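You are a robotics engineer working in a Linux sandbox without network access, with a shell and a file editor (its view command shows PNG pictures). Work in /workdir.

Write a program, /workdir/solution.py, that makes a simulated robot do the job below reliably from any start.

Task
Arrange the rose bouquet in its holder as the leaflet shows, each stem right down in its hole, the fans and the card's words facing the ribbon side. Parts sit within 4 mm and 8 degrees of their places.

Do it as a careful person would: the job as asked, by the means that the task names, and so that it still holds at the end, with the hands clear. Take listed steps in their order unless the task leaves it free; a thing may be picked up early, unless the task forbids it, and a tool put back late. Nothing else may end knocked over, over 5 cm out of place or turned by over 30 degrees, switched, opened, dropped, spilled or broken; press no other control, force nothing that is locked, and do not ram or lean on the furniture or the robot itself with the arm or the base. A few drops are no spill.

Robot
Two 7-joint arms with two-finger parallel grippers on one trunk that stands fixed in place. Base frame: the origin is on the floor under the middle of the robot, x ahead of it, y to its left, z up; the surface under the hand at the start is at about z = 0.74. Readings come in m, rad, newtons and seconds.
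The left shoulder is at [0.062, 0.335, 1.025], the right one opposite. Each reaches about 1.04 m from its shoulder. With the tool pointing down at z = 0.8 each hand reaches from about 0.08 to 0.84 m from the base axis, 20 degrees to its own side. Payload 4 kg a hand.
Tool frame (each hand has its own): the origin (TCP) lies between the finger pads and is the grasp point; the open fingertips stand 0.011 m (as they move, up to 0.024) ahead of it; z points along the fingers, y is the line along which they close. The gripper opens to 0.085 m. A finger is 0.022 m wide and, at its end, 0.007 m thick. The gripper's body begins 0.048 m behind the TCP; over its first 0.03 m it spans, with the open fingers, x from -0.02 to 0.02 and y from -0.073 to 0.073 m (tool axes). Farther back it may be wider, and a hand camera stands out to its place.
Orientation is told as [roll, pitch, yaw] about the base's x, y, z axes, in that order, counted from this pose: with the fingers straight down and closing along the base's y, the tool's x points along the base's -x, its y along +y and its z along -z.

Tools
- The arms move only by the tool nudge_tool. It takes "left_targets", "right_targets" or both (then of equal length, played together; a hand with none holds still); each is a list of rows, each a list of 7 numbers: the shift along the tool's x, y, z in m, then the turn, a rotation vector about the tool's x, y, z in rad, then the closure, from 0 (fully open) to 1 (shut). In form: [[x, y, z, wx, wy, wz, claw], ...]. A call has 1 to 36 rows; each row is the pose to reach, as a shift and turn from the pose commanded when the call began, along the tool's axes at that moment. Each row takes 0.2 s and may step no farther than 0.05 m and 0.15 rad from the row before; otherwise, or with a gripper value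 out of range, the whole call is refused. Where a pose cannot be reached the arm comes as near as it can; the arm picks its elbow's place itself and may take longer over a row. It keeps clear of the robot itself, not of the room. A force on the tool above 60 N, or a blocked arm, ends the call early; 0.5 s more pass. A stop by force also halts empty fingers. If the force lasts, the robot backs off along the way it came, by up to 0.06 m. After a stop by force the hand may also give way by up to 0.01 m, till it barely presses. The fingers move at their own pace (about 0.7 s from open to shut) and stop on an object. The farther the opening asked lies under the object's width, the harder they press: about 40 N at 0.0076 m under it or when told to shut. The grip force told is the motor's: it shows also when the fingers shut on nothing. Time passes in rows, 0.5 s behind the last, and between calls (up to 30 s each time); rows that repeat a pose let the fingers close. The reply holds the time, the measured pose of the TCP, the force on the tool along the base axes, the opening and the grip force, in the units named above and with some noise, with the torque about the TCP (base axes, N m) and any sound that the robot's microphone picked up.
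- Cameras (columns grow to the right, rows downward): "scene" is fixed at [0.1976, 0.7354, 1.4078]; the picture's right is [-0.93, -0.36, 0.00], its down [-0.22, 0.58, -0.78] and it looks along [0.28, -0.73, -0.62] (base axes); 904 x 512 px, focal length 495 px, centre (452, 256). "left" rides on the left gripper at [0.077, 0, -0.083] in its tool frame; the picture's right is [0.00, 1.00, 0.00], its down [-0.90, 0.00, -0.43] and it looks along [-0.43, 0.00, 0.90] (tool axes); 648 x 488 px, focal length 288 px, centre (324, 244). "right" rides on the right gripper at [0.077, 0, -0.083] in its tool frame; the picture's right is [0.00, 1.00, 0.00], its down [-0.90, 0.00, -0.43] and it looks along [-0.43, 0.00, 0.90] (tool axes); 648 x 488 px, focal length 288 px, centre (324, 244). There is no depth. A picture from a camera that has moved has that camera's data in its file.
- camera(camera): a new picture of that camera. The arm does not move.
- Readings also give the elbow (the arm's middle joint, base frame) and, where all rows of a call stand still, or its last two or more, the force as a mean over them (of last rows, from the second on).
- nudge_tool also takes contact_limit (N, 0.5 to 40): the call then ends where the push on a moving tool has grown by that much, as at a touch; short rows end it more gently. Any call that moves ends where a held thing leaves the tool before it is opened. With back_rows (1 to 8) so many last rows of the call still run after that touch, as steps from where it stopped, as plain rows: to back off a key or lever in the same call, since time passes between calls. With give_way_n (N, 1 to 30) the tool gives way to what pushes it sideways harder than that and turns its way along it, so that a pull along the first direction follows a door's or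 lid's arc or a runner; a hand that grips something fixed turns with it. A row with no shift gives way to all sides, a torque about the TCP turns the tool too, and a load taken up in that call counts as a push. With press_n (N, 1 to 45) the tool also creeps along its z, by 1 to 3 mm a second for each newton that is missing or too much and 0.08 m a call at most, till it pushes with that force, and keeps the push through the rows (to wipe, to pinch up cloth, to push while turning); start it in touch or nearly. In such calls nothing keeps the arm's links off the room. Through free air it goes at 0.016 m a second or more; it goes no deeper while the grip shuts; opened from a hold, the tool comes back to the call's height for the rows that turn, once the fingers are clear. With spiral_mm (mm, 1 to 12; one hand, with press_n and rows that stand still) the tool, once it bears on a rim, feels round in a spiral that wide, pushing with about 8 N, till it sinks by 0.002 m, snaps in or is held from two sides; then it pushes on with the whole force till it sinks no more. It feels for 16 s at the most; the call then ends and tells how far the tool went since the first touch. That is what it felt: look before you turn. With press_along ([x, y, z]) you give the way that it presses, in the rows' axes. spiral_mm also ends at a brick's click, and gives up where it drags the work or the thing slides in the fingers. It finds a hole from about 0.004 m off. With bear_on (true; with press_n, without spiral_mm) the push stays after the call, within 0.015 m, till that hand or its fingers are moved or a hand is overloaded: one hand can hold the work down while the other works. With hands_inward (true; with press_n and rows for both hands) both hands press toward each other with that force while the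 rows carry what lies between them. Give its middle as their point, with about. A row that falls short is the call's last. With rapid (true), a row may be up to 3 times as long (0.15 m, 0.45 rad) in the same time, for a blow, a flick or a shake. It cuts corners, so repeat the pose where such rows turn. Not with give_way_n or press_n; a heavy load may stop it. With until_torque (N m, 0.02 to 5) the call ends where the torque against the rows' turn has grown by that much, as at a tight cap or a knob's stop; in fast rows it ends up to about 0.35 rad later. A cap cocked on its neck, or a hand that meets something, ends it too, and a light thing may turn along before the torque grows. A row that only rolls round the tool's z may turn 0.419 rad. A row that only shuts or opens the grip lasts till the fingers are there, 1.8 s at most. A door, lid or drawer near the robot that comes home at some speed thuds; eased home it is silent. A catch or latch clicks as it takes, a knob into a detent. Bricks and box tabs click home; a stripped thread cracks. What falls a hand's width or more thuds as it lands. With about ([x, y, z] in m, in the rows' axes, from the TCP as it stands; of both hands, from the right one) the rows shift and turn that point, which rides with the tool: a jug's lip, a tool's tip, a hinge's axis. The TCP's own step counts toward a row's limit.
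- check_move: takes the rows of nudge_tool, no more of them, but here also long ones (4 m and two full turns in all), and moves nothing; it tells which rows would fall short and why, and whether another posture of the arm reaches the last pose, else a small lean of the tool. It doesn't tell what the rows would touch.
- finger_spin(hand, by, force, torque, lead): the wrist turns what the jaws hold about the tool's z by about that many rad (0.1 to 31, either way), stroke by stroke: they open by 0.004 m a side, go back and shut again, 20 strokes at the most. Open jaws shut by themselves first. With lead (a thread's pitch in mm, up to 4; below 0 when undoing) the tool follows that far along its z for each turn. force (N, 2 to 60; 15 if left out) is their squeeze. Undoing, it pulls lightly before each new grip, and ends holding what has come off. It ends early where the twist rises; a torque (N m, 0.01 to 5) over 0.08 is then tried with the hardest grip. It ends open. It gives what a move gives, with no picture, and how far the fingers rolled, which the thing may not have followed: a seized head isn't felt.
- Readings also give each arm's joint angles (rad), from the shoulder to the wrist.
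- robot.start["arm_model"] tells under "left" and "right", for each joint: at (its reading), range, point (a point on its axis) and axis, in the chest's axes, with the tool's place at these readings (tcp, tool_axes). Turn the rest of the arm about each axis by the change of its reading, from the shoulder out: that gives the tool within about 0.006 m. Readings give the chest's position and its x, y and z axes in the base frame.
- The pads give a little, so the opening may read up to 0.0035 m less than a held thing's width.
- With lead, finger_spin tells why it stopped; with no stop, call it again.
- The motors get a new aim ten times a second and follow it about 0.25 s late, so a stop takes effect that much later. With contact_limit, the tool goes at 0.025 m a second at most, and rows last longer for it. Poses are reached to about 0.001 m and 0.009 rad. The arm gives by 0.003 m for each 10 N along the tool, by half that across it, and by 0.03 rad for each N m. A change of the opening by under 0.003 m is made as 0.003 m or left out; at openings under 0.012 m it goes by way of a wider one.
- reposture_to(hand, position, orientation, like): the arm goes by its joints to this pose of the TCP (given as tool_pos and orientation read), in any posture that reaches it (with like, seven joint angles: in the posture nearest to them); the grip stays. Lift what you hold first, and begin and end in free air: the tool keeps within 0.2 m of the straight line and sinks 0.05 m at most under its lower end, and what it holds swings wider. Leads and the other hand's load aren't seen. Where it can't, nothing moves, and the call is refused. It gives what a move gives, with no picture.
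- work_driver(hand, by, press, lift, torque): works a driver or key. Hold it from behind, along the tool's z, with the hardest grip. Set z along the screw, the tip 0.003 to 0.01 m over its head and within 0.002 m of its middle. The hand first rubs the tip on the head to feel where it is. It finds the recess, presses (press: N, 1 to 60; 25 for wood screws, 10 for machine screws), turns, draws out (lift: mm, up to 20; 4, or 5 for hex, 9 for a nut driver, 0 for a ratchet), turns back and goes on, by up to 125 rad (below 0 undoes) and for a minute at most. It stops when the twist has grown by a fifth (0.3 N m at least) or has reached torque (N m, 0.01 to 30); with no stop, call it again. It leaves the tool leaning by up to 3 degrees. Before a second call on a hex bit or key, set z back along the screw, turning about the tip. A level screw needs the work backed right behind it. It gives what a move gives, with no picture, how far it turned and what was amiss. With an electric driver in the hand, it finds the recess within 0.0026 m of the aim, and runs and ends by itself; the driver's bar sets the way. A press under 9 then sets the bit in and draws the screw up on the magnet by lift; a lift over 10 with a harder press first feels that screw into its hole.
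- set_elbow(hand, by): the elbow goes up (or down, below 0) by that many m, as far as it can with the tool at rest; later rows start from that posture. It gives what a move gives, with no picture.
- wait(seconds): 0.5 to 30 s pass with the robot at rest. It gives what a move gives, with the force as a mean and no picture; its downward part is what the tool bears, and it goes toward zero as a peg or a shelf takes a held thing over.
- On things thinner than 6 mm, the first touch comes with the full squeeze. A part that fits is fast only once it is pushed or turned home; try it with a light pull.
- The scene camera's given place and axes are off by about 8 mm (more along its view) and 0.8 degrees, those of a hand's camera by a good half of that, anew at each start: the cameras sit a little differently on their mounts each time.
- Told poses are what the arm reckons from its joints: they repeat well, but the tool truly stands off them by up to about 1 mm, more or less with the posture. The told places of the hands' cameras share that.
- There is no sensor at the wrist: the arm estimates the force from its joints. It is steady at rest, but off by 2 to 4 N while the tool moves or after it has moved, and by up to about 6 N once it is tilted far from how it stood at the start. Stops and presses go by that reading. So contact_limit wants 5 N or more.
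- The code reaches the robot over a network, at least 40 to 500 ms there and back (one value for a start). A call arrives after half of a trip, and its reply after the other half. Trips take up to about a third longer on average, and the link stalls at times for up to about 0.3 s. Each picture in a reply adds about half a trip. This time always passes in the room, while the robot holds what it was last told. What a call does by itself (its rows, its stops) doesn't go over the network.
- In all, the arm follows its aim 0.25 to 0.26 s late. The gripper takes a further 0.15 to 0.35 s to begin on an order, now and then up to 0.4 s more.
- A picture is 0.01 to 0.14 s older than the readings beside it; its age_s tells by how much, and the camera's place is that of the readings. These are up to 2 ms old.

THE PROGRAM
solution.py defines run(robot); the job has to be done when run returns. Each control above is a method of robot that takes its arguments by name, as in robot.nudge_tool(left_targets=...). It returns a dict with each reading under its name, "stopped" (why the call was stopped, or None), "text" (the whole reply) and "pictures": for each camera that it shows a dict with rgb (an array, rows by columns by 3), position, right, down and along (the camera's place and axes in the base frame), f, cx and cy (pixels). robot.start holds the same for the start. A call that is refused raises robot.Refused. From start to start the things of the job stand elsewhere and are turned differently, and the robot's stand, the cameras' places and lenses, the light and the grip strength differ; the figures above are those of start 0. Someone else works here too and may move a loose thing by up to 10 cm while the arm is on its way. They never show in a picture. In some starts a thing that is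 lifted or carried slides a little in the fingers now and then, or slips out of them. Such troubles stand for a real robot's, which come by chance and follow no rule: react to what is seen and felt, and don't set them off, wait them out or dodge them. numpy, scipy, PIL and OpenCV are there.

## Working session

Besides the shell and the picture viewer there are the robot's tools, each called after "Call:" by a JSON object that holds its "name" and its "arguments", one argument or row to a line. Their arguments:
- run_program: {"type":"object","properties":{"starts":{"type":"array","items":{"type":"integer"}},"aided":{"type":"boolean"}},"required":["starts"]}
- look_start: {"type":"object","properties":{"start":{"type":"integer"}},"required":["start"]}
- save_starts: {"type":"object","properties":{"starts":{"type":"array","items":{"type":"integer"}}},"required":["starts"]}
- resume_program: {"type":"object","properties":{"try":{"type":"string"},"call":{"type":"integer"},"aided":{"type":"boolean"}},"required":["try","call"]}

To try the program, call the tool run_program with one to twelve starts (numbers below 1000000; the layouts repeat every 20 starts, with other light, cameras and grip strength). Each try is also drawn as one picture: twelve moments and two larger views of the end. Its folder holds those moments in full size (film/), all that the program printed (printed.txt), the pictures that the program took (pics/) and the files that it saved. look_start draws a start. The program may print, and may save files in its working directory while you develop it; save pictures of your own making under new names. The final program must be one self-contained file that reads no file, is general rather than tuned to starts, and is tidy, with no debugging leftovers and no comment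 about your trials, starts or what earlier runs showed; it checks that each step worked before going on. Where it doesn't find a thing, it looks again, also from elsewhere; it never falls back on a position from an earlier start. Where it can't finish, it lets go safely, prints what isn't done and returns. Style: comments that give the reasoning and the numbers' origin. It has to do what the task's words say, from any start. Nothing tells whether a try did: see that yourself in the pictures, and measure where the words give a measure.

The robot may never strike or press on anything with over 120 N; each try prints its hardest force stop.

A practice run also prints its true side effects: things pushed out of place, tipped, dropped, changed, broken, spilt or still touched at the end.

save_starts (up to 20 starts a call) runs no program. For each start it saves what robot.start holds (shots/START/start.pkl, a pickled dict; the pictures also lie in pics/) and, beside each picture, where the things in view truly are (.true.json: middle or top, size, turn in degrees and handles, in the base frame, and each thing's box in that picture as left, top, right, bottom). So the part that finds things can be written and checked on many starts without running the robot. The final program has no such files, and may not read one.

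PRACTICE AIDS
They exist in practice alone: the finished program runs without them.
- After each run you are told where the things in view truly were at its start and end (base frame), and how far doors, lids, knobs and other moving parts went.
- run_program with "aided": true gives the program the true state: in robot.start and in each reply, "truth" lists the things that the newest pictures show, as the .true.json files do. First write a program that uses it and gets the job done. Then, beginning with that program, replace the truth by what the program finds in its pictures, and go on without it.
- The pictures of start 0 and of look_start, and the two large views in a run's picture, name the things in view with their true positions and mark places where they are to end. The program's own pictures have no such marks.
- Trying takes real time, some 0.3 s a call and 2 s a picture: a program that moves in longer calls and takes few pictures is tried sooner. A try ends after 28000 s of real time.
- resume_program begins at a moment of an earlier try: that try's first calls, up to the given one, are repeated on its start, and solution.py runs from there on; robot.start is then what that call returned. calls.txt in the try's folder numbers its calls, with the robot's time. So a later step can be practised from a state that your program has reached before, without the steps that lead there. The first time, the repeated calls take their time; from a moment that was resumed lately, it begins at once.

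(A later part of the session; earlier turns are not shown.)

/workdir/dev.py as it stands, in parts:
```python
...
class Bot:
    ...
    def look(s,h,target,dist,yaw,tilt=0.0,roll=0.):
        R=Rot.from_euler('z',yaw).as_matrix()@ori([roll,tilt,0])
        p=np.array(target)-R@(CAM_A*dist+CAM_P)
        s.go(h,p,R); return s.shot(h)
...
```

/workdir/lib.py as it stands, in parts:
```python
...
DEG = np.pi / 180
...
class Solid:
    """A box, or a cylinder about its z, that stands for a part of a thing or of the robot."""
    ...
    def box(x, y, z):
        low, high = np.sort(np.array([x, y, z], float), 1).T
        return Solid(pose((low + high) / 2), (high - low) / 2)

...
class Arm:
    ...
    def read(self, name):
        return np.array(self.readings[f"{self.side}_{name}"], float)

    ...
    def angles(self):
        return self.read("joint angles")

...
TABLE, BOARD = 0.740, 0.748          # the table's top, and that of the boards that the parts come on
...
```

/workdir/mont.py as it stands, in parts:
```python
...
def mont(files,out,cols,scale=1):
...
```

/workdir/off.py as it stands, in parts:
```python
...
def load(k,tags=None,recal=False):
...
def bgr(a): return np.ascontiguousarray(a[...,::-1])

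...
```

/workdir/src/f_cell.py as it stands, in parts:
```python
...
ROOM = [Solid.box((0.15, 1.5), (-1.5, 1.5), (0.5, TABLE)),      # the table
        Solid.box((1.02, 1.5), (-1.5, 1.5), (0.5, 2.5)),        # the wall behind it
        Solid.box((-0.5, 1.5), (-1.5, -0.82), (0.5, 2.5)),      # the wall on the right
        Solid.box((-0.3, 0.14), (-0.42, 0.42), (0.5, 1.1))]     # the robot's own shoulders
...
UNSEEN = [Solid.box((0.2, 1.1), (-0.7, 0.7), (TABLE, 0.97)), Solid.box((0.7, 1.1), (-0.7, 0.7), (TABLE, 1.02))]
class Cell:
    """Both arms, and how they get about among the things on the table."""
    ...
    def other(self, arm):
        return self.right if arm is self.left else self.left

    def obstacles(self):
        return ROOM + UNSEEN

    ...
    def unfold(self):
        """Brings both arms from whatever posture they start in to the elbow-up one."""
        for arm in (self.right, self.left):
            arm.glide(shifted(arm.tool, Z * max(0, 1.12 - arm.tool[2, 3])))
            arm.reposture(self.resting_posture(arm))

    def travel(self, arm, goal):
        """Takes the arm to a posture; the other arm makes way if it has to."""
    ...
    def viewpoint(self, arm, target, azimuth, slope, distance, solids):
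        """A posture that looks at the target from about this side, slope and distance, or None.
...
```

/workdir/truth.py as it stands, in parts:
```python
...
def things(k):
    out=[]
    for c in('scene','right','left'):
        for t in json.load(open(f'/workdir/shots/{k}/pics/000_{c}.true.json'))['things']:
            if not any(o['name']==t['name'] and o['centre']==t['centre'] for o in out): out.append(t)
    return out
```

```bash
cd /workdir && cat src/e_survey.py src/f_cell.py off.py truth.py t1.py exp/collect.py
```

```text
# ----------------------------------------------------------------------------------------------
# Finding the things in a set of pictures
# ----------------------------------------------------------------------------------------------

WOOD_TINT = np.array([0.18, -0.28])      # the table's log(red / green) and log(blue / green) in white light
NEUTRAL = 128                            # evidence is kept in bytes, from 0 (against) to 255 (for)
WORK_LINES = np.arange(0.2, 0.86, 0.007), np.arange(-0.7, 0.64, 0.007)      # where things are sought
WORK_AREA = lattice(*WORK_LINES, 0)
STEM_WAYS = sphere(1500)                 # 5 degrees apart


def ramp(values, zero, one):
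    return np.clip((values - zero) / (one - zero), 0, 1)


def tints(view):
    """log(red / green), log(blue / green) and the brightness: the first two don't change in a shadow."""
    light = cv2.GaussianBlur(view.rgb.astype(np.float32), (0, 0), 0.7) + 4
    red, green, blue = cv2.split(np.log(light))
    return red - green - view.arm.cast[0], blue - green - view.arm.cast[1], light.max(2)


def balance(arm, views):
    """Finds the camera's colour cast from the table, which fills most of each picture."""
    arm.cast, found = np.zeros(2, np.float32), []
    for view in views:
        red, blue, bright = (part[:280] for part in tints(view))
        wood = (red > 0.05) & (red < 0.45) & (blue < -0.13) & (blue > -0.7) & (bright > 100) & (bright < 245)
        if wood.sum() > 5000:
            found.append([np.median(red[wood]), np.median(blue[wood])])
    if found:
        arm.cast = (np.median(found, 0) - WOOD_TINT).astype(np.float32)


def cover(view, solids, margin):
    """The pixels that the solids cover, and a margin round them."""
    mask, to_camera = np.zeros(view.rgb.shape[:2], np.uint8), inverse(view.place)
    for solid in solids:
        points = solid.skin(max(solid.half.min() * 0.7, solid.half.max() / 6) if solid.is_round else 0.06)
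        points = points[carry(to_camera, points)[:, 2] > 0.02]
        if len(points) > 2:
            cv2.fillConvexPoly(mask, cv2.convexHull(np.round(view.project(points)).astype(np.int32)), 1)
    return cv2.dilate(mask, np.ones((2 * margin + 1,) * 2, np.uint8)) > 0


def colour_evidence(view):
    """For each colour a map of what each pixel says about a thing of that colour being in line with it.

    Bare wood speaks against it. Another colour does so only weakly, since that may be a thing in front.
    """
    red, blue, bright = tints(view)
    lit = ramp(bright, 14, 30)
    pale = ramp(np.abs(red - 0.03), 0.13, 0.08) * ramp(blue, -0.19, -0.11) * ramp(bright, 30, 50)
    # Walls, floor, robot and leaflet are pale too, but wider than any rose.
    wide = cv2.morphologyEx((pale > 0.3).astype(np.uint8), cv2.MORPH_OPEN, np.ones((71, 71), np.uint8))
    wide = cv2.dilate(wide, np.ones((9, 9), np.uint8))
    green = ramp(red, 0.06, -0.16) * ramp(blue, -0.1, -0.2) * lit
    shares = {
        "green": green,
        "sage": green * ramp(blue, -0.52, -0.36),
        "red": ramp(red, 0.8, 1.4) * lit,
        "crimson": ramp(red, 0.3, 0.5) * ramp(blue, -0.4, -0.25) * lit,
        "pink": ramp(blue - 0.15 * red, -0.12, 0) * ramp(red, 0.06, 0.16) * ramp(red, 1.1, 0.8) * ramp(bright, 35, 55),
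        "white": pale * (1 - wide),
        "gold": ramp(blue + red, -0.22, -0.5) * ramp(red, -0.08, 0.02) * lit,
    }
    wood = ramp(red, 0, 0.1) * ramp(red, 0.55, 0.4) * ramp(blue, -0.1, -0.17) * ramp(bright, 25, 45)
    against = np.maximum(wood, 0.3 * (1 - wide))
    maps = {colour: share - (1 - share) * against for colour, share in shares.items()}
    maps["wood"] = 2 * ramp(blue - red, -0.26, -0.36) * wood - np.maximum(wood, ramp(blue - red, -0.36, -0.26))
    pine = np.log(bright) - 2 * blue             # the rails are lighter and yellower than their board
    maps["pine"] = wood * np.clip(3 * (pine - cv2.blur(pine * wood, (45, 45)) / (cv2.blur(wood, (45, 45)) + 1e-3)), -1, 1)
    return {colour: (NEUTRAL + 127 * layer).astype(np.uint8) for colour, layer in maps.items()}


class Survey:
    """Pictures of one state of the table. A thing is where its marks meet their colours in all of them."""

    def __init__(self, views):
        self.views = views
        self.maps = [colour_evidence(view) for view in views]
        self.random = np.random.default_rng(0)
        for view, maps in zip(views, self.maps):
            hidden = cover(view, view.robot_parts, 7)
            for layer in maps.values():
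                layer[hidden] = NEUTRAL

    def explain(self, solids, colours, margin=2, hides_wood=False):
        """Takes what a known thing shows out of the evidence, so that nothing else is built on it."""
        for view, maps in zip(self.views, self.maps):
            mask = cover(view, solids, margin)
            for colour, layer in maps.items():
                part = layer[mask]
                known = NEUTRAL if colour in colours else np.maximum(part, NEUTRAL)
                layer[mask] = known if hides_wood else np.where(part < 50, part, known)

    def layers(self, colour, blur):
        return [cv2.GaussianBlur(maps[colour], (0, 0), blur) if blur else maps[colour] for maps in self.maps]

    def sample(self, layers, points):
        """The evidence at the points (two leading axes), from -1 to 1, for each view."""
        points = points.astype(np.float32)
        return (np.array([cv2.remap(layer, view.project(points), None, cv2.INTER_LINEAR, borderValue=NEUTRAL)
                          for view, layer in zip(self.views, layers)], np.float32) - NEUTRAL) / 127

    def scorer(self, marks, blur):
        """A function that rates poses of a thing with these marks, from -1 to 1."""
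        layers = {colour: self.layers(colour, blur) for colour, _, _ in marks}
        total = sum(abs(weight) for _, weight, _ in marks)

        def score(places):
            return np.concatenate([sum(weight * self.sample(layers[colour], carry(part, points)).mean((0, 2))
                                       for colour, weight, points in marks)
                                   for part in np.array_split(places, len(places) // 1500 + 1)]) / total
        return score

    def agreement(self, marks, place):
        """How far the pixels that say anything about the thing are for it, from -1 to 1."""
        votes = [(weight, self.sample(self.layers(colour, 0), carry(place[None], points))) for colour, weight, points in marks]
        said = sum(abs(weight) * (np.abs(vote).mean((1, 2)).sum() + 0.5) for weight, vote in votes)
        return sum(weight * vote.mean((1, 2)).sum() for weight, vote in votes) / said

    def refine(self, kind, place, shift, twist, marks=None):
        """Climbs from a pose to the best one near by. `shift` and `twist` are the first steps along
        and about the base's axes; a zero keeps that freedom fixed."""
        marks = marks or kind.marks
        spread = np.diag(np.r_[np.ones(3) * shift, np.ones(3) * twist])
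        for blur, rounds in ((2.5, 4), (1.0, 8)):
            score = self.scorer(marks, blur)
            for _ in range(rounds):
                steps = self.random.normal(size=(120, 6)) @ spread
                steps[0] = 0
                pivot = carry(place, kind.middle)
                places = pose(pivot + steps[:, :3], turn(steps[:, 3:])) @ shifted(place, -pivot)
                best = steps[np.argsort(score(places))[-12:]]
                step = best.mean(0)
                place = pose(pivot + step[:3], turn(step[3:])) @ shifted(place, -pivot)
                sizes, ways = np.linalg.eigh(0.35 * spread.T @ spread + 0.65 * best.T @ best / len(best))
                spread = (ways * np.sqrt(np.maximum(sizes, 0))).T
        return Thing(kind, place, self.agreement(marks, place))

    def peaks(self, colour, points, blur, apart, count):
        """The points where the pictures agree best on a colour."""
        layers = self.layers(colour, blur)
        strength = np.concatenate([self.sample(layers, part[None]).mean(0)[0]
                                   for part in np.array_split(points, len(points) // 30000 + 1)])
        points, strength, found = points[strength > 0], strength[strength > 0], []
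        while len(points) and len(found) < count:
            found.append(points[np.argmax(strength)])
            keep = length(points - found[-1]) > apart
            points, strength = points[keep], strength[keep]
        return found

    def find_level(self, kind, spots, yaws, blur, marks=None):
        """The best fit of a thing that stands level, from a search over these spots and turns."""
        places = pose(spots[:, None], turn(np.outer(yaws, Z))).reshape(-1, 4, 4)
        coarse = [(colour, weight, points[::len(points) // 20 + 1]) for colour, weight, points in marks or kind.marks]
        best = places[np.argsort(self.scorer(coarse, blur)(places))[-4:]]
        fits = [self.refine(kind, place, [0.006, 0.006, 0], [0, 0, 0.05]) for place in best]
        return fits[np.argmax(self.scorer(kind.marks, 1)(np.array([fit.place for fit in fits])))]

    def find_stemmed(self, kind, middle):
        """The best fit of a flower with its middle about here, from a search over all directions."""
        axes = np.array([frame(way) for way in STEM_WAYS])
        places = pose(middle - axes @ kind.middle, axes)
        ends = carry(places, [[0, 0, 0], [0, 0, kind.size]])
        places = places[ends[..., 2].min(1) > TABLE - 0.008]
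        scores, fits = self.scorer(kind.marks, 2)(places), []
        for _ in range(3):
            best = places[np.argmax(scores)]
            fits.append(self.refine(kind, best, 0.003, 0.05))
            scores[places[:, :3, 2] @ best[:3, 2] > 0.9] = -1
        return fits[np.argmax(self.scorer(kind.marks, 0.8)(np.array([fit.place for fit in fits])))]

    # ---- the single things; each finder returns its best guess, and the score tells how good it is

    def find_leaflet(self):
        spots = lattice(np.arange(0.45, 0.9, 0.012), np.arange(-0.3, 0.3, 0.03), TABLE)
        return self.find_level(LEAFLET, spots, np.arange(-40, 41, 4) * DEG, 4)

    def find_holder(self):
        spots = self.peaks("crimson", WORK_AREA + (TABLE + 0.02) * Z, 22, 0.03, 10)
        spots = (np.reshape(spots, (-1, 1, 3)) * [1, 1, 0] + lattice([-0.01, 0.01], [-0.01, 0.01], TABLE)).reshape(-1, 3)
        return self.find_level(HOLDER, spots, np.arange(0, 360, 6) * DEG, 4) if len(spots) else None

    def find_rack(self):
        spots = lattice(np.arange(0.3, 0.7, 0.009), np.arange(-0.52, -0.05, 0.02), TABLE)
        return self.find_level(RACK, spots, np.arange(-24, 25, 4) * DEG, 3)

    def find_upright(self, kind, colour):
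        """A card or a fan that stands in its hole."""
        spots = self.peaks(colour, WORK_AREA + (BOARD + kind.middle[2]) * Z, 3, 0.007, 100)
        if not spots:
            return None
        found = self.find_level(kind, np.array(spots) - kind.middle, np.arange(-180, 0, 10) * DEG, 2.5)
        return self.refine(kind, found.place, 0.002, 0.03)

    def find_heads(self, kind, count):
        """Rose heads of a colour. Each one is taken out of the evidence before the next is sought."""
        colour, _, points = kind.marks[0]
        ball = [(colour, 1, sphere(40) * 0.0155 + kind.middle), (colour, 0.3, sphere(8) * 0.007 + kind.middle)]
        spots = self.peaks(colour, lattice(*WORK_LINES, np.arange(0.758, 0.9, 0.008)), 5, 0.014, 12 * count)
        places, heads = pose(np.reshape(spots, (-1, 3)) - kind.middle), []
        for _ in range(count if spots else 0):
            score = self.scorer(ball, 1.5)
            fits = [self.refine(kind, place, 0.004, 0, ball) for place in places[np.argsort(score(places))[-2:]]]
            heads.append(fits[np.argmax(score(np.array([fit.place for fit in fits])))])
            self.explain([Solid.rod(0.018, 0.074, 0.106).at(heads[-1].place)], {colour}, 0)
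        return heads

    def find_sprig(self):
        spots = self.peaks("sage", lattice(*WORK_LINES, np.arange(0.755, 0.95, 0.008)), 4, 0.025, 3)
        fits = [self.find_stemmed(EUCALYPTUS, spot) for spot in spots]
        fits = [self.refine(EUCALYPTUS, place, 0.002, 0.02) for fit in fits for place in [self.slide(fit)]]
        return max(fits, key=lambda fit: self.scorer(EUCALYPTUS.marks, 0.8)(fit.place[None])[0], default=None)

    def slide(self, thing):
        """The best pose along the thing's own axis, with either end first."""
        centre = thing.kind.size / 2 * Z
        flips = [thing.place, thing.place @ pose(2 * centre, turn(np.pi * X))]
        places = np.vstack([flip @ pose(np.outer(np.arange(-0.09, 0.09, 0.003), Z)) for flip in flips])
        return places[np.argmax(self.scorer(thing.kind.marks, 1.5)(places))]

    def find_strips(self):
        """The strips by their rows of holes, whose spacing tells them apart."""
        holes, found = self.holes(), {}
        for kind in STRIPS:
            best, outline_score = 1.5, self.scorer(kind.marks, 0)
            for a, b in itertools.permutations(range(len(holes)), 2):
                apart = length(holes[b] - holes[a])
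                for i, k in itertools.combinations(range(len(kind.holes)), 2):
                    if a < b and abs(kind.holes[k, 0] - kind.holes[i, 0] - apart) < 0.002:
                        along = unit(holes[b] - holes[a])
                        place = pose(holes[a] - along * kind.holes[i, 0], frame(Z - along * along[2], along))
                        gaps = length(carry(place, kind.holes)[:, None] - holes).min(1)
                        # A part of a longer row has holes where this strip would have none.
                        local = carry(inverse(place), holes)
                        on_it = (np.abs(local) < [0.1, 0.005, 0.005]).all(1).sum()
                        merit = np.sum(np.maximum(1 - (gaps / 0.004) ** 2, 0)) - (on_it - np.sum(gaps < 0.004))
                        merit += 3 * outline_score(place[None])[0] - 1
                        merit -= 30 * max(abs(place[2, 3] - kind.height - 0.746) - 0.008, 0)
                        if merit > best:
                            best, found[kind] = merit, Thing(kind, place, merit / len(kind.holes))
        return found

    def holes(self):
        """The places of the dark dots on green that three or more pictures agree on."""
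        rays = []
        for view, maps in zip(self.views, self.maps):
            dots = dark_dots(view)
            round_about = cv2.blur(maps["green"], (13, 13))[dots[:, 1].astype(int), dots[:, 0].astype(int)]
            rays.append(view.rays(dots[round_about > 200]))
        eyes, guesses = np.array([view.eye for view in self.views]), [np.zeros((0, 3))]
        for i, k in itertools.combinations(range(len(eyes)), 2):
            a, b = np.repeat(rays[i], len(rays[k]), 0), np.tile(rays[k], (len(rays[i]), 1))
            normal = np.cross(a, b)
            reach = (np.cross(eyes[k] - eyes[i], b) * normal).sum(1) / np.maximum(length(normal), 0.01) ** 2
            points = eyes[i] + a * reach[:, None]
            meet = (np.abs(unit(normal) @ (eyes[k] - eyes[i])) < 0.002) & (length(normal) > 0.2)
            guesses.append(points[meet & (points[:, 2] > TABLE) & (points[:, 2] < 0.9)])
        guesses, found = np.vstack(guesses), []
        while len(guesses):
            misses = [np.c_[length(np.cross((guesses - eye)[:, None], ways)), np.ones(len(guesses))]
                      for eye, ways in zip(eyes, rays)]
            support = np.maximum(1 - (np.array([miss.min(1) for miss in misses]) / 0.0025) ** 2, 0)
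            best = np.argmax(support.sum(0))
            if support[:, best].sum() < 2.3:
                break
            seen = [(n, np.argmin(misses[n][best])) for n in np.flatnonzero(support[:, best])]
            found.append(meeting_point([eyes[n] for n, _ in seen], [rays[n][m] for n, m in seen]))
            for n, m in seen:
                rays[n] = np.delete(rays[n], m, 0)
            guesses = guesses[support.sum(0) >= 2.3]
        return np.reshape(found, (-1, 3))


def meeting_point(eyes, rays):
    """The point nearest to all these sight lines."""
    across = np.eye(3) - np.einsum("ni,nj->nij", rays, rays)
    return np.linalg.lstsq(across.sum(0), np.einsum("nij,nj->i", across, eyes), rcond=None)[0]


def dark_dots(view):
    """The centres of small dark spots that are lighter on all sides: holes, 2 to 5 pixels in radius."""
    grey = view.rgb[..., 1].astype(np.float32) + 4
    core = cv2.GaussianBlur(grey, (0, 0), 1.2)
    ground = cv2.morphologyEx(cv2.GaussianBlur(grey, (0, 0), 0.8), cv2.MORPH_CLOSE,
                              cv2.getStructuringElement(cv2.MORPH_ELLIPSE, (15, 15)))
    depth = 1 - core / ground
    labels, _ = ndimage.label(depth > 0.5 * np.maximum(cv2.dilate(depth, np.ones((9, 9))), 0.3))
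    dots = []
    for number, (rows, columns) in enumerate(ndimage.find_objects(labels), 1):
        inside = min(rows.start, columns.start) > 3 and rows.stop < len(grey) - 3 and columns.stop < grey.shape[1] - 3
        high, wide = rows.stop - rows.start, columns.stop - columns.start
        if not inside or min(high, wide) < 2 or max(high, wide) > min(14, 2.5 * min(high, wide)):
            continue
        window = np.s_[rows.start - 2:rows.stop + 2, columns.start - 2:columns.stop + 2]
        peak = depth[window][labels[window] == number].max()
        if peak > 0.25 and np.isin(labels[window], (0, number)).all():
            row, column = ndimage.center_of_mass(np.maximum(depth[window] - 0.3 * peak, 0))
            dots.append([columns.start - 2 + column, rows.start - 2 + row])
    return np.reshape(dots, (-1, 2))


# ----------------------------------------------------------------------------------------------
# Moving about and looking
# ----------------------------------------------------------------------------------------------

# A target is put 11 degrees beside the tool's z: in the middle of what the fingers leave free.
SIGHT = np.array([-np.sin(11 * DEG), 0, np.cos(11 * DEG)])
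ROOM = [Solid.box((0.15, 1.5), (-1.5, 1.5), (0.5, TABLE)),      # the table
        Solid.box((1.02, 1.5), (-1.5, 1.5), (0.5, 2.5)),        # the wall behind it
        Solid.box((-0.5, 1.5), (-1.5, -0.82), (0.5, 2.5)),      # the wall on the right
        Solid.box((-0.3, 0.14), (-0.42, 0.42), (0.5, 1.1))]     # the robot's own shoulders
# Until the table has been seen, all is taken as occupied up to the height of the fans, and the
# far side up to that of the leaflet.
UNSEEN = [Solid.box((0.2, 1.1), (-0.7, 0.7), (TABLE, 0.97)), Solid.box((0.7, 1.1), (-0.7, 0.7), (TABLE, 1.02))]


class Cell:
    """Both arms, and how they get about among the things on the table."""

    def __init__(self, robot):
        self.robot = robot
        readings = dict(robot.start)
        self.left, self.right = Arm(robot, "left", readings), Arm(robot, "right", readings)

    def other(self, arm):
        return self.right if arm is self.left else self.left

    def obstacles(self):
        return ROOM + UNSEEN

    def resting_posture(self, arm):
        """Drawn back and swung to the arm's own side, high over the table."""
        swing = np.sign(arm.shoulder[1] * arm.joint_axes[0, 2]) * 0.35
        return np.array([swing, 0.1, 0, 1.4, 0, 1.5, np.clip(arm.angles[6], -2, 2)])

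    def unfold(self):
        """Brings both arms from whatever posture they start in to the elbow-up one."""
        for arm in (self.right, self.left):
            arm.glide(shifted(arm.tool, Z * max(0, 1.12 - arm.tool[2, 3])))
            arm.reposture(self.resting_posture(arm))

    def travel(self, arm, goal):
        """Takes the arm to a posture; the other arm makes way if it has to."""
        other = self.other(arm)
        way = None
        if arm.room(goal[None], other.solids())[0] > 0.03:
            way = arm.route(goal, self.obstacles() + other.solids())
        if way is None:
            self.rest(other)
            way = arm.route(goal, self.obstacles() + other.solids())
        if way is None:
            raise Setback(f"no clear way for the {arm.side} arm")
        arm.follow(way)

    def rest(self, arm):
        way = arm.route(self.resting_posture(arm), self.obstacles() + self.other(arm).solids())
        if way is None:
            raise Setback(f"no clear way back for the {arm.side} arm")
        arm.follow(way)

    def snap(self, arm):
        picture = self.robot.camera(camera=arm.side)["pictures"][arm.side]
        own = [solid.at(arm.tool) for solid in finger_solids(arm.width) + HAND_SOLIDS[:1]]
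        return View(picture, arm, own + self.other(arm).solids())

    def viewpoint(self, arm, target, azimuth, slope, distance, solids):
        """A posture that looks at the target from about this side, slope and distance, or None.

        The picture is best upright, with the fingers beyond the target; where the arm can't do
        that, it is rolled, and then the viewpoint is shifted.
        """
        shifts = itertools.product((0, 0.2, -0.2, 0.4), (1, 0.85, 1.2, 1.4), (0, 0.3, -0.3), np.arange(-3, 5) * np.pi / 4)
        costs, tools = [], []
        for steeper, farther, aside, roll in shifts:
            outward = heading(azimuth + aside, min(slope + steeper, 1.55))
            axes = frame(-outward, -Z) @ turn(roll * Z) @ frame(SIGHT, X).T
            tools.append(pose(target + outward * distance * farther - axes @ CAMERA_PLACE, axes))
            costs.append(4 * abs(steeper) + 3 * abs(farther - 1) + 2 * abs(aside) + 0.35 * abs(roll))
        for batch in np.array_split(np.argsort(costs), 12):
            postures, reached = arm.solve(np.array(tools)[batch])
            if reached.any():
                postures, cost = postures[reached], np.array(costs)[batch][reached]
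                cost += 0.15 * np.abs(postures - arm.angles).max(1) + 100 * (arm.room(postures, solids) < 0.025)
                if cost.min() < 100:
                    return postures[np.argmin(cost)]
        return None

    def look_round(self, arm, target, azimuths, slope, distance):
        """Pictures of a place from these sides, taken in the order that winds the wrist least."""
        postures = [self.viewpoint(arm, target, azimuth, slope, distance, self.obstacles()) for azimuth in azimuths]
        postures = sorted((p for p in postures if p is not None), key=lambda p: p[6])
        if postures and abs(postures[-1][6] - arm.angles[6]) < abs(postures[0][6] - arm.angles[6]):
            postures.reverse()
        views = []
        for posture in postures:
            self.travel(arm, posture)
            views.append(self.snap(arm))
        return views
import os; os.environ['OPENBLAS_NUM_THREADS']='1'
import pickle,sys,time,json,glob,subprocess
subprocess.run([sys.executable,'/workdir/build.py','lib'])
from lib import *
from mont import mont
np.set_printoptions(precision=4,suppress=True,linewidth=170)
class FakeRobot:
    def __init__(s,k=0): s.start=pickle.load(open(f'/workdir/shots/{k%20}/start.pkl','rb'))
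def load(k,tags=None,recal=False):
    f=sorted(glob.glob(f'/workdir/runs/0[01][901]_start{k}/log.pkl'))[-1]
    L=pickle.load(open(f,'rb')); cell=Cell(FakeRobot(k)); V={}
    T=[]
    for l in L:
        v=View(l['pic'],getattr(cell,l['side']),[x.at(l['tool']) for x in finger_solids(l['width'])+HAND_SOLIDS[:1]]); V.setdefault(l['tag'],[]).append(v)
        for t in l['truth']:
            if not any(o['name']==t['name'] and np.abs(np.subtract(o['centre'],t['centre'])).max()<0.006 for o in T): T.append(t)
    c=f.replace('log.pkl','mount.pkl')
    if recal or not os.path.exists(c):
        n=calibrate(cell.left,V['L']+V['HL']),calibrate(cell.right,V['R']+V['HR']+V['R2'])
        pickle.dump((cell.left.mount,cell.right.mount),open(c,'wb'))
    cell.left.mount,cell.right.mount=pickle.load(open(c,'rb'))
    balance(cell.left,V['L']);balance(cell.right,V['R'])
    return cell,V,T
def bgr(a): return np.ascontiguousarray(a[...,::-1])

def draw(v,things,scale=1,marks=True):
    im=cv2.resize(bgr(v.rgb),None,fx=scale,fy=scale,interpolation=cv2.INTER_CUBIC)
    for t in things:
        for c,w,p in t.kind.marks:
            for u in (v.project(carry(t.place,p))+0.5)*scale-0.5:
                if abs(u).max()<5000: cv2.circle(im,tuple(np.round(u*16).astype(int)),12,(255,255,0) if w>0 else (255,0,255),-1,cv2.LINE_AA,4)
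    return im
import json,glob,pickle,numpy as np
def things(k):
    out=[]
    for c in('scene','right','left'):
        for t in json.load(open(f'/workdir/shots/{k}/pics/000_{c}.true.json'))['things']:
            if not any(o['name']==t['name'] and o['centre']==t['centre'] for o in out): out.append(t)
    return out
from off import *
acc={}
ss=np.arange(-0.01,0.17,0.0005);tt=np.arange(-0.03,0.03,0.0005)
for k in (1,2,3,4,6,9,10,13,14,15,16,19):
    cell,V,T=load(k)
    S=Survey(V['R']+V['R2'])
    for tr in T:
        if not(75<tr['tilt']<100 and tr['centre'][2]<0.758): continue
        for kind in ((RED,PINK,WHITE) if 'rose' in tr['name'] else (EUCALYPTUS,)):
            ax=np.array([frame(heading(a*DEG,(90-tr['tilt'])*DEG)) for a in range(360)]); P=pose(np.array(tr['centre'])-ax[:,:,2]*kind.size/2,ax)
            sc=S.scorer(kind.marks,1)(P)
            if sc.max()<0.4: continue
            p=P[sc.argmax()]
            for v,m in zip(S.views,S.maps):
                d=unit(np.array(tr['centre'])-v.eye)
                if abs(d@p[:3,2])>0.25: continue
                side=unit(np.cross(d,p[:3,2])); G=(p[:3,3]+ss[None,:,None]*p[:3,2]+tt[:,None,None]*side).astype(np.float32)
                px=v.project(G); im=np.dstack([cv2.remap(m[c],px,None,1,borderValue=128) for c in('sage','green',kind.marks[0][0] if kind is not EUCALYPTUS else 'red')]).astype(float)
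                if (im==128).all(2).mean()<0.1: acc.setdefault(kind is EUCALYPTUS,[]).append(im)
out=[]
for e,a in acc.items():
    m=np.mean(np.array(a)>140,0);print(len(a))
    im=cv2.resize((m*255).astype(np.uint8),None,fx=4,fy=4,interpolation=1)
    for s in range(0,170,10): x=int((s+10)*8)+2;cv2.line(im,(x,0),(x,480),(90,90,90));cv2.putText(im,str(s),(x,12),0,0.45,(255,255,255))
    for s in range(-30,30,10): y=int((s+30)*8)+2;cv2.line(im,(0,y),(1440,y),(90,90,90))
    out.append(im)
    print('s',[(int(round(ss[i]*1000)),round(m[:,i,2].sum()/4,1),round(m[:,i,1].sum()/4,1),round(m[:,i,0].sum()/4,1)) for i in range(12,len(ss),8)].__repr__().replace('np.float64',''))
mont(out,'tmp/a.png',1,0.8)
def run(robot):
    import time,pickle
    t0=time.time(); log=[]; calls={}
    cell=Cell(robot)
    orig=Arm.call
    def call(s,name,**k):
        a=time.time(); b=s.readings['t']; r=orig(s,name,**k); c=calls.setdefault(name,[0,0,0]); c[0]+=1; c[1]+=round(time.time()-a,1); c[2]+=round(s.readings['t']-b,1); return r
    Arm.call=call
    tag=['']
    def snap(arm):
        r=robot.camera(camera=arm.side); p=r['pictures'][arm.side]
        log.append(dict(tag=tag[0],side=arm.side,pic=p,tool=arm.tool,width=arm.width,q=arm.angles,truth=r.get('truth')))
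    cell.snap=snap
    try:
        cell.unfold()
        tag[0]='R'; cell.look_round(cell.right,np.array([0.49,-0.27,0.78]),np.arange(8)*np.pi/4+0.2,60*DEG,0.40)
        tag[0]='L'; cell.look_round(cell.left,np.array([0.46,0.2,0.78]),np.arange(8)*np.pi/4+0.2,60*DEG,0.40)
        cell.obstacles=lambda: ROOM+[Solid.box((0.2,1.1),(-0.7,0.7),(TABLE,0.91)),Solid.box((0.45,1.1),(0.1,0.7),(TABLE,0.94)),UNSEEN[1]]
        H=[t for l in log for t in l['truth'] if 'holder' in t['name']][0]['centre']
        tag[0]='HL'; cell.look_round(cell.left,np.array(H),np.arange(4)*np.pi/2+0.8,65*DEG,0.28)
        tag[0]='HR'; cell.look_round(cell.right,np.array(H),np.arange(4)*np.pi/2+0.8,65*DEG,0.28)
        tag[0]='R2'; cell.look_round(cell.right,np.array([0.49,-0.27,0.78]),np.arange(5)*np.pi*0.4,58*DEG,0.31)
    except Setback as e: print('SETBACK',e)
    pickle.dump(log,open('log.pkl','wb'))
    print(''.join(l['tag'][-1] for l in log),round(time.time()-t0),time.strftime('%T'),cell.left.readings['t'],{k:np.round(v).tolist() for k,v in calls.items()})
```

```bash
cd /workdir && cat mont.py build.py && cat > t1.py <<'E'
from off import *
cell,V,T=load(7)
mont([bgr(v.rgb) for v in V['R'][:6:2]+V['R2'][:3]],'tmp/a.png',3,1)
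for t in T: print({k:v for k,v in t.items() if k not in('box',)})
E
python3 t1.py
```

```text
import sys,cv2,numpy as np
def mont(files,out,cols,scale=1):
    ims=[cv2.imread(f) if isinstance(f,str) else f for f in files]
    ims=[cv2.resize(i,None,fx=scale,fy=scale,interpolation=cv2.INTER_AREA if scale<1 else cv2.INTER_CUBIC) for i in ims]
    h=max(i.shape[0] for i in ims);w=max(i.shape[1] for i in ims)
    rows=(len(ims)+cols-1)//cols
    M=np.zeros((rows*h,cols*w,3),np.uint8)
    for k,i in enumerate(ims):
        M[(k//cols)*h:(k//cols)*h+i.shape[0],(k%cols)*w:(k%cols)*w+i.shape[1]]=i
    cv2.imwrite(out,M)
if __name__=='__main__':
    mont(sys.argv[4:],sys.argv[1],int(sys.argv[2]),float(sys.argv[3]))
"""build.py [exp file]: src/*.py -> lib.py (always) and solution.py (plus the experiment's run, if given)"""
import sys,glob,os
os.chdir('/workdir')
text=''.join(open(f).read() for f in sorted(glob.glob('src/*.py')))
open('lib.py','w').write(text)
if len(sys.argv)>1 and sys.argv[1]=='lib': sys.exit()
if len(sys.argv)>1: text+='\n\n'+open(sys.argv[1]).read()
open('solution.py','w').write(text)
print(len(text.splitlines()),'lines')
{'name': 'bouquet holder', 'centre': [0.456, -0.069, 0.775], 'size': [0.217, 0.166, 0.07], 'yaw': 164.0, 'tilt': 0, 'foot_top_z': [0.74, 0.81]}
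{'name': 'low foam strip', 'centre': [0.318, 0.169, 0.77], 'size': [0.208, 0.044, 0.044], 'yaw': -86.0, 'tilt': 0, 'foot_top_z': [0.748, 0.792]}
{'name': 'medium foam strip', 'centre': [0.412, 0.196, 0.78], 'size': [0.208, 0.044, 0.064], 'yaw': -92.0, 'tilt': 0, 'foot_top_z': [0.748, 0.812]}
{'name': 'tall foam strip', 'centre': [0.492, 0.289, 0.79], 'size': [0.208, 0.044, 0.084], 'yaw': 88.0, 'tilt': 0, 'foot_top_z': [0.748, 0.832]}
{'name': 'short rose', 'centre': [0.457, -0.231, 0.766], 'size': [0.042, 0.041, 0.108], 'yaw': -8.0, 'tilt': 96, 'foot_top_z': [0.735, 0.798]}
{'name': 'short rose', 'centre': [0.389, -0.297, 0.763], 'size': [0.042, 0.041, 0.108], 'yaw': -104.0, 'tilt': 83, 'foot_top_z': [0.735, 0.791]}
{'name': 'short rose', 'centre': [0.361, -0.413, 0.802], 'size': [0.042, 0.041, 0.108], 'yaw': -90.0, 'tilt': 2, 'foot_top_z': [0.747, 0.857]}
{'name': 'short rose', 'centre': [0.436, -0.258, 0.802], 'size': [0.042, 0.041, 0.108], 'yaw': -90.0, 'tilt': 3, 'foot_top_z': [0.747, 0.857]}
{'name': 'short rose', 'centre': [0.438, -0.332, 0.802], 'size': [0.042, 0.041, 0.108], 'yaw': -90.0, 'tilt': 4, 'foot_top_z': [0.746, 0.858]}
{'name': 'short rose', 'centre': [0.434, -0.412, 0.802], 'size': [0.042, 0.041, 0.108], 'yaw': -90.0, 'tilt': 2, 'foot_top_z': [0.747, 0.857]}
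{'name': 'short rose', 'centre': [0.509, -0.253, 0.802], 'size': [0.042, 0.041, 0.108], 'yaw': -93.0, 'tilt': 5, 'foot_top_z': [0.746, 0.858]}
{'name': 'short rose', 'centre': [0.543, -0.275, 0.805], 'size': [0.042, 0.041, 0.108], 'yaw': -69.0, 'tilt': 170, 'foot_top_z': [0.748, 0.861]}
{'name': 'short rose', 'centre': [0.613, -0.4, 0.773], 'size': [0.042, 0.041, 0.108], 'yaw': -85.0, 'tilt': 105, 'foot_top_z': [0.733, 0.814]}
{'name': 'eucalyptus sprig', 'centre': [0.581, -0.212, 0.758], 'size': [0.038, 0.036, 0.158], 'yaw': -11.0, 'tilt': 85, 'foot_top_z': [0.732, 0.783]}
{'name': 'eucalyptus sprig', 'centre': [0.65, -0.329, 0.765], 'size': [0.038, 0.036, 0.158], 'yaw': -62.0, 'tilt': 101, 'foot_top_z': [0.725, 0.805]}
{'name': 'card pick', 'centre': [0.587, -0.413, 0.828], 'size': [0.056, 0.005, 0.16], 'yaw': -89.0, 'tilt': 3, 'foot_top_z': [0.747, 0.909]}
```

View /workdir/tmp/a.png

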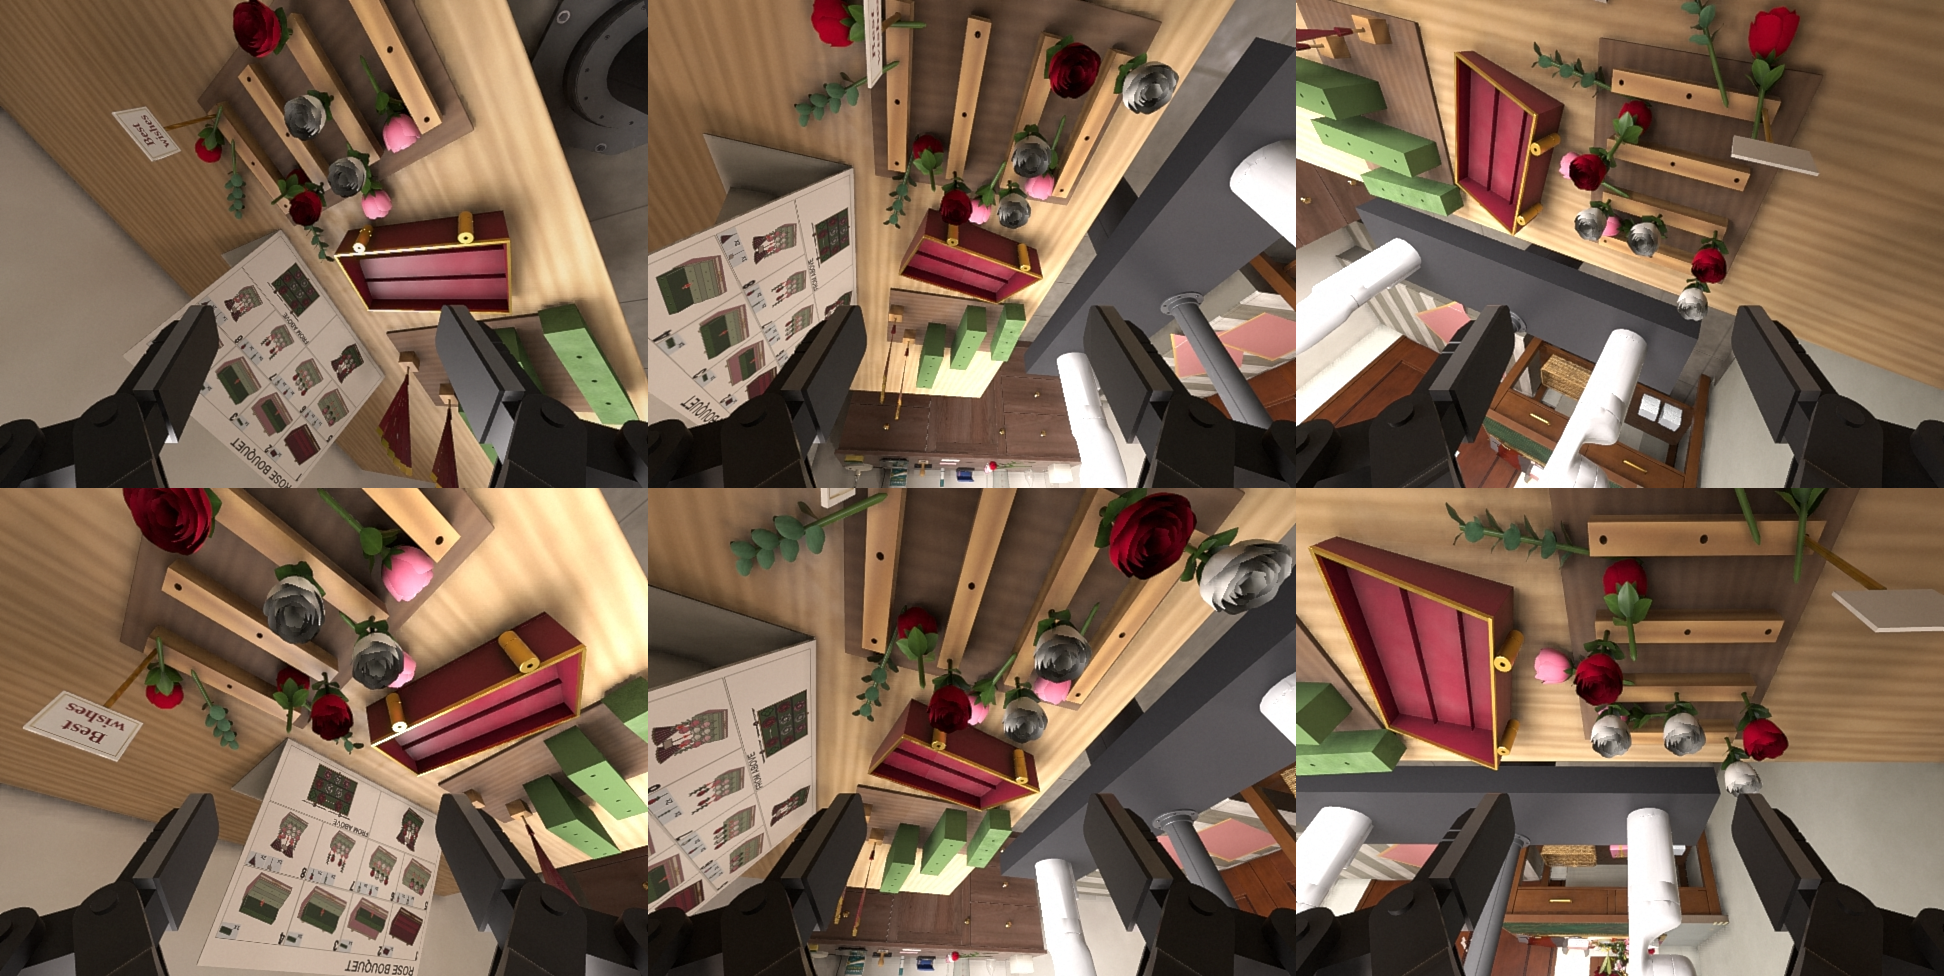

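View /workdir/start0/pics/000_scene.png

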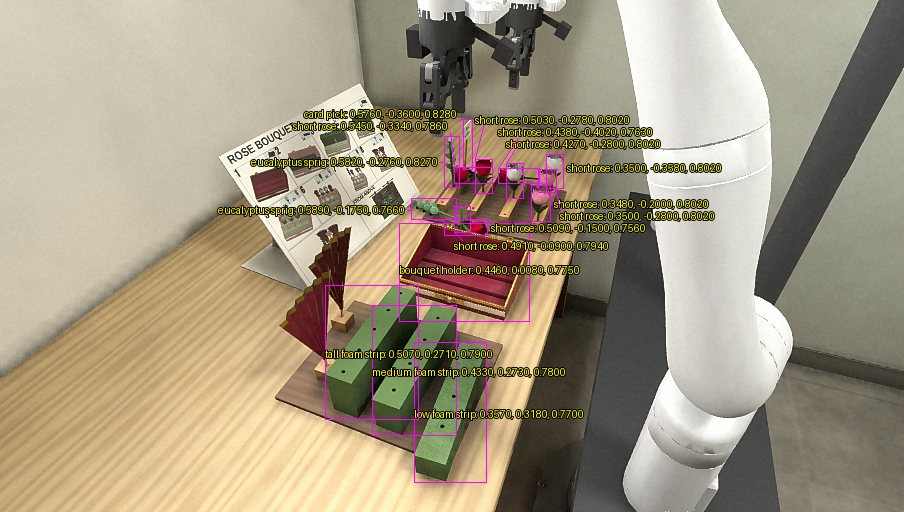

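```bash
cd /workdir && for d in runs/011_*; do echo $d; head -c 600 $d/printed.txt; done | head -40; du -sh runs; df -h /workdir | tail -1; cat > t1.py <<'E'
from off import *
import truth
for k in range(20):
    T=truth.things(k)
    print(k,[ (t['name'][:3],t['tilt'],round(t['centre'][2],3)) for t in T if t['tilt']>8])
E
python3 t1.py
```

```text
runs/011_start12
RRRRRRRRLLLLLLLLLLLLRRRR22222 104 23:22:34 107.9 {'nudge_tool': [32.0, 32.0, 88.0], 'reposture_to': [7.0, 12.0, 20.0]}
runs/011_start13
RRRRRRRRLLLLLLLLLLLLRRRR22222 99 23:23:15 124.0 {'nudge_tool': [32.0, 34.0, 102.0], 'reposture_to': [7.0, 9.0, 22.0]}
runs/011_start14
RRRRRRRRLLLLLLLLLLLLRRRR22222 116 23:22:47 136.7 {'nudge_tool': [32.0, 36.0, 115.0], 'reposture_to': [7.0, 12.0, 22.0]}
runs/011_start15
RRRRRRRRLLLLLLLLLLLLRRRR22222 106 23:23:08 138.2 {'nudge_tool': [32.0, 37.0, 116.0], 'reposture_to': [7.0, 10.0, 22.0]}
runs/011_start16
RRRRRRRRLLLLLLLLLLLLRRRR22222 104 23:22:20 114.7 {'nudge_tool': [32.0, 37.0, 93.0], 'reposture_to': [7.0, 11.0, 22.0]}
runs/011_start17
RRRRRRRRLLLLLLLLLLLLRRRR22222 89 23:23:06 103.8 {'nudge_tool': [33.0, 32.0, 85.0], 'reposture_to': [7.0, 9.0, 19.0]}
runs/011_start18
RRRRRRRRLLLLLLLLLLLLRRRR22222 104 23:22:33 111.1 {'nudge_tool': [33.0, 40.0, 93.0], 'reposture_to': [6.0, 8.0, 18.0]}
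runs/011_start19
RRRRRRRRLLLLLLLLLLLLRRRR22222 91 23:23:10 110.8 {'nudge_tool': [32.0, 31.0, 91.0], 'reposture_to': [7.0, 10.0, 20.0]}
1.1G	runs
/dev/vda        252G  2.6G   79G   4% /
0 [('sho', 180, 0.794), ('sho', 83, 0.763), ('sho', 84, 0.756), ('sho', 79, 0.786), ('euc', 101, 0.766)]
1 [('sho', 86, 0.757), ('sho', 111, 0.787), ('sho', 87, 0.766), ('sho', 80, 0.785), ('sho', 74, 0.783), ('sho', 88, 0.758), ('euc', 92, 0.755), ('euc', 92, 0.755)]
2 [('sho', 98, 0.768), ('sho', 84, 0.756), ('sho', 85, 0.756), ('sho', 83, 0.755), ('euc', 88, 0.755), ('euc', 113, 0.779)]
3 [('sho', 84, 0.756), ('sho', 83, 0.755), ('sho', 89, 0.768), ('sho', 83, 0.763), ('sho', 83, 0.763), ('euc', 92, 0.755), ('euc', 92, 0.755)]
4 [('sho', 83, 0.755), ('sho', 83, 0.755), ('sho', 98, 0.768), ('sho', 83, 0.763), ('sho', 83, 0.755), ('euc', 92, 0.755)]
5 [('sho', 85, 0.756), ('sho', 85, 0.764), ('sho', 83, 0.755), ('euc', 93, 0.766)]
6 [('sho', 89, 0.76), ('sho', 88, 0.758), ('sho', 89, 0.767), ('sho', 100, 0.77), ('sho', 83, 0.763), ('euc', 92, 0.755), ('euc', 92, 0.755)]
7 [('sho', 96, 0.766), ('sho', 83, 0.763), ('sho', 170, 0.805), ('sho', 105, 0.773), ('euc', 85, 0.758), ('euc', 101, 0.765)]
8 [('sho', 83, 0.755), ('sho', 85, 0.756), ('sho', 148, 0.805)]
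9 [('low', 10, 0.768), ('sho', 87, 0.766), ('sho', 85, 0.765), ('sho', 85, 0.756), ('sho', 90, 0.768), ('sho', 84, 0.756), ('sho', 90, 0.77), ('euc', 92, 0.755)]
10 [('sho', 88, 0.767), ('sho', 83, 0.756), ('sho', 83, 0.763), ('euc', 92, 0.755)]
11 [('sho', 105, 0.774), ('sho', 85, 0.756), ('sho', 88, 0.759), ('euc', 92, 0.763), ('euc', 92, 0.755)]
12 [('sho', 84, 0.756), ('sho', 87, 0.766), ('sho', 85, 0.756), ('euc', 92, 0.755), ('euc', 117, 0.787)]
13 [('sho', 83, 0.755), ('sho', 89, 0.76), ('sho', 84, 0.764), ('euc', 79, 0.756)]
14 [('sho', 87, 0.766), ('sho', 85, 0.756), ('sho', 85, 0.756), ('sho', 89, 0.768), ('euc', 92, 0.755), ('euc', 92, 0.755)]
15 [('sho', 83, 0.755), ('sho', 100, 0.77), ('sho', 85, 0.756), ('sho', 79, 0.786), ('sho', 84, 0.756), ('sho', 84, 0.764), ('sho', 83, 0.755), ('euc', 92, 0.755), ('euc', 92, 0.755)]
16 [('sho', 89, 0.768), ('sho', 83, 0.755), ('sho', 83, 0.755), ('sho', 84, 0.756), ('sho', 77, 0.758), ('euc', 92, 0.755)]
17 [('sho', 84, 0.756), ('sho', 180, 0.802), ('sho', 87, 0.766), ('sho', 111, 0.779), ('sho', 89, 0.768), ('euc', 92, 0.755), ('euc', 75, 0.769)]
18 [('sho', 84, 0.756), ('sho', 74, 0.757), ('sho', 13, 0.801), ('sho', 83, 0.755), ('euc', 92, 0.755), ('euc', 90, 0.763)]
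19 [('sho', 84, 0.756), ('sho', 89, 0.768), ('sho', 87, 0.766), ('sho', 101, 0.77), ('euc', 87, 0.755)]
```

```bash
cd /workdir && python3 - <<'E'
import re
s=open('src/f_cell.py').read()
a=s.index('    def look_round')
s=s[:a]+'''    def look(self, arm, sights):
        """Pictures from these (target, azimuth, slope, distance), in the order that winds the wrist least."""
        postures = [self.viewpoint(arm, *sight, self.obstacles()) for sight in sights]
        postures = sorted((p for p in postures if p is not None), key=lambda p: p[6])
        if postures and abs(postures[-1][6] - arm.angles[6]) < abs(postures[0][6] - arm.angles[6]):
            postures.reverse()
        views = []
        for posture in postures:
            self.travel(arm, posture)
            views.append(self.snap(arm))
        return views


def overview(middle, phase=0.0):
    """Sights that cover half the table. The slanting ones tell heights; the steep ones see between
    the things, and they aim apart, without which the camera's mount could not be told from them."""
    ring = [(middle, phase + n * np.pi / 3, 57 * DEG, 0.42) for n in range(6)]
    offsets = [[0.08, 0.13, 0], [-0.08, -0.13, 0], [0.1, -0.1, 0], [-0.1, 0.1, 0]]
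    return ring + [(middle + offset, phase + azimuth * DEG, 80 * DEG, 0.38) for offset, azimuth in zip(offsets, (90, 270, 180, 0))]
'''
open('src/f_cell.py','w').write(s)
E
cat > exp/collect.py <<'E'
def run(robot):
    import time,pickle
    t0=time.time(); log=[]
    cell=Cell(robot)
    tag=['']
    def snap(arm):
        r=robot.camera(camera=arm.side); p=r['pictures'][arm.side]
        log.append(dict(tag=tag[0],side=arm.side,pic=p,tool=arm.tool,width=arm.width,q=arm.angles,truth=r.get('truth'),other=cell.other(arm).angles))
    cell.snap=snap
    try:
        cell.unfold()
        tag[0]='R'; cell.look(cell.right,overview(np.array([0.49,-0.28,0.78]),0.2))
        tag[0]='L'; cell.look(cell.left,overview(np.array([0.46,0.24,0.78]),0.2))
        cell.obstacles=lambda: ROOM+[Solid.box((0.2,1.1),(-0.7,0.7),(TABLE,0.91)),Solid.box((0.45,1.1),(0.1,0.7),(TABLE,0.94)),UNSEEN[1]]
        H=[t for l in log for t in l['truth'] if 'holder' in t['name']][0]['centre']
        tag[0]='HL'; cell.look(cell.left,[(np.array(H),a,65*DEG,0.28) for a in np.arange(3)*np.pi*2/3+0.8])
        tag[0]='HR'; cell.look(cell.right,[(np.array(H),a,65*DEG,0.28) for a in np.arange(3)*np.pi*2/3+0.8])
    except Setback as e: print('SETBACK',e)
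    pickle.dump(log,open('log.pkl','wb'))
    print(''.join(l['tag'][-1] for l in log),round(time.time()-t0))
E
python3 build.py exp/collect.py
```

```text
1071 lines
```

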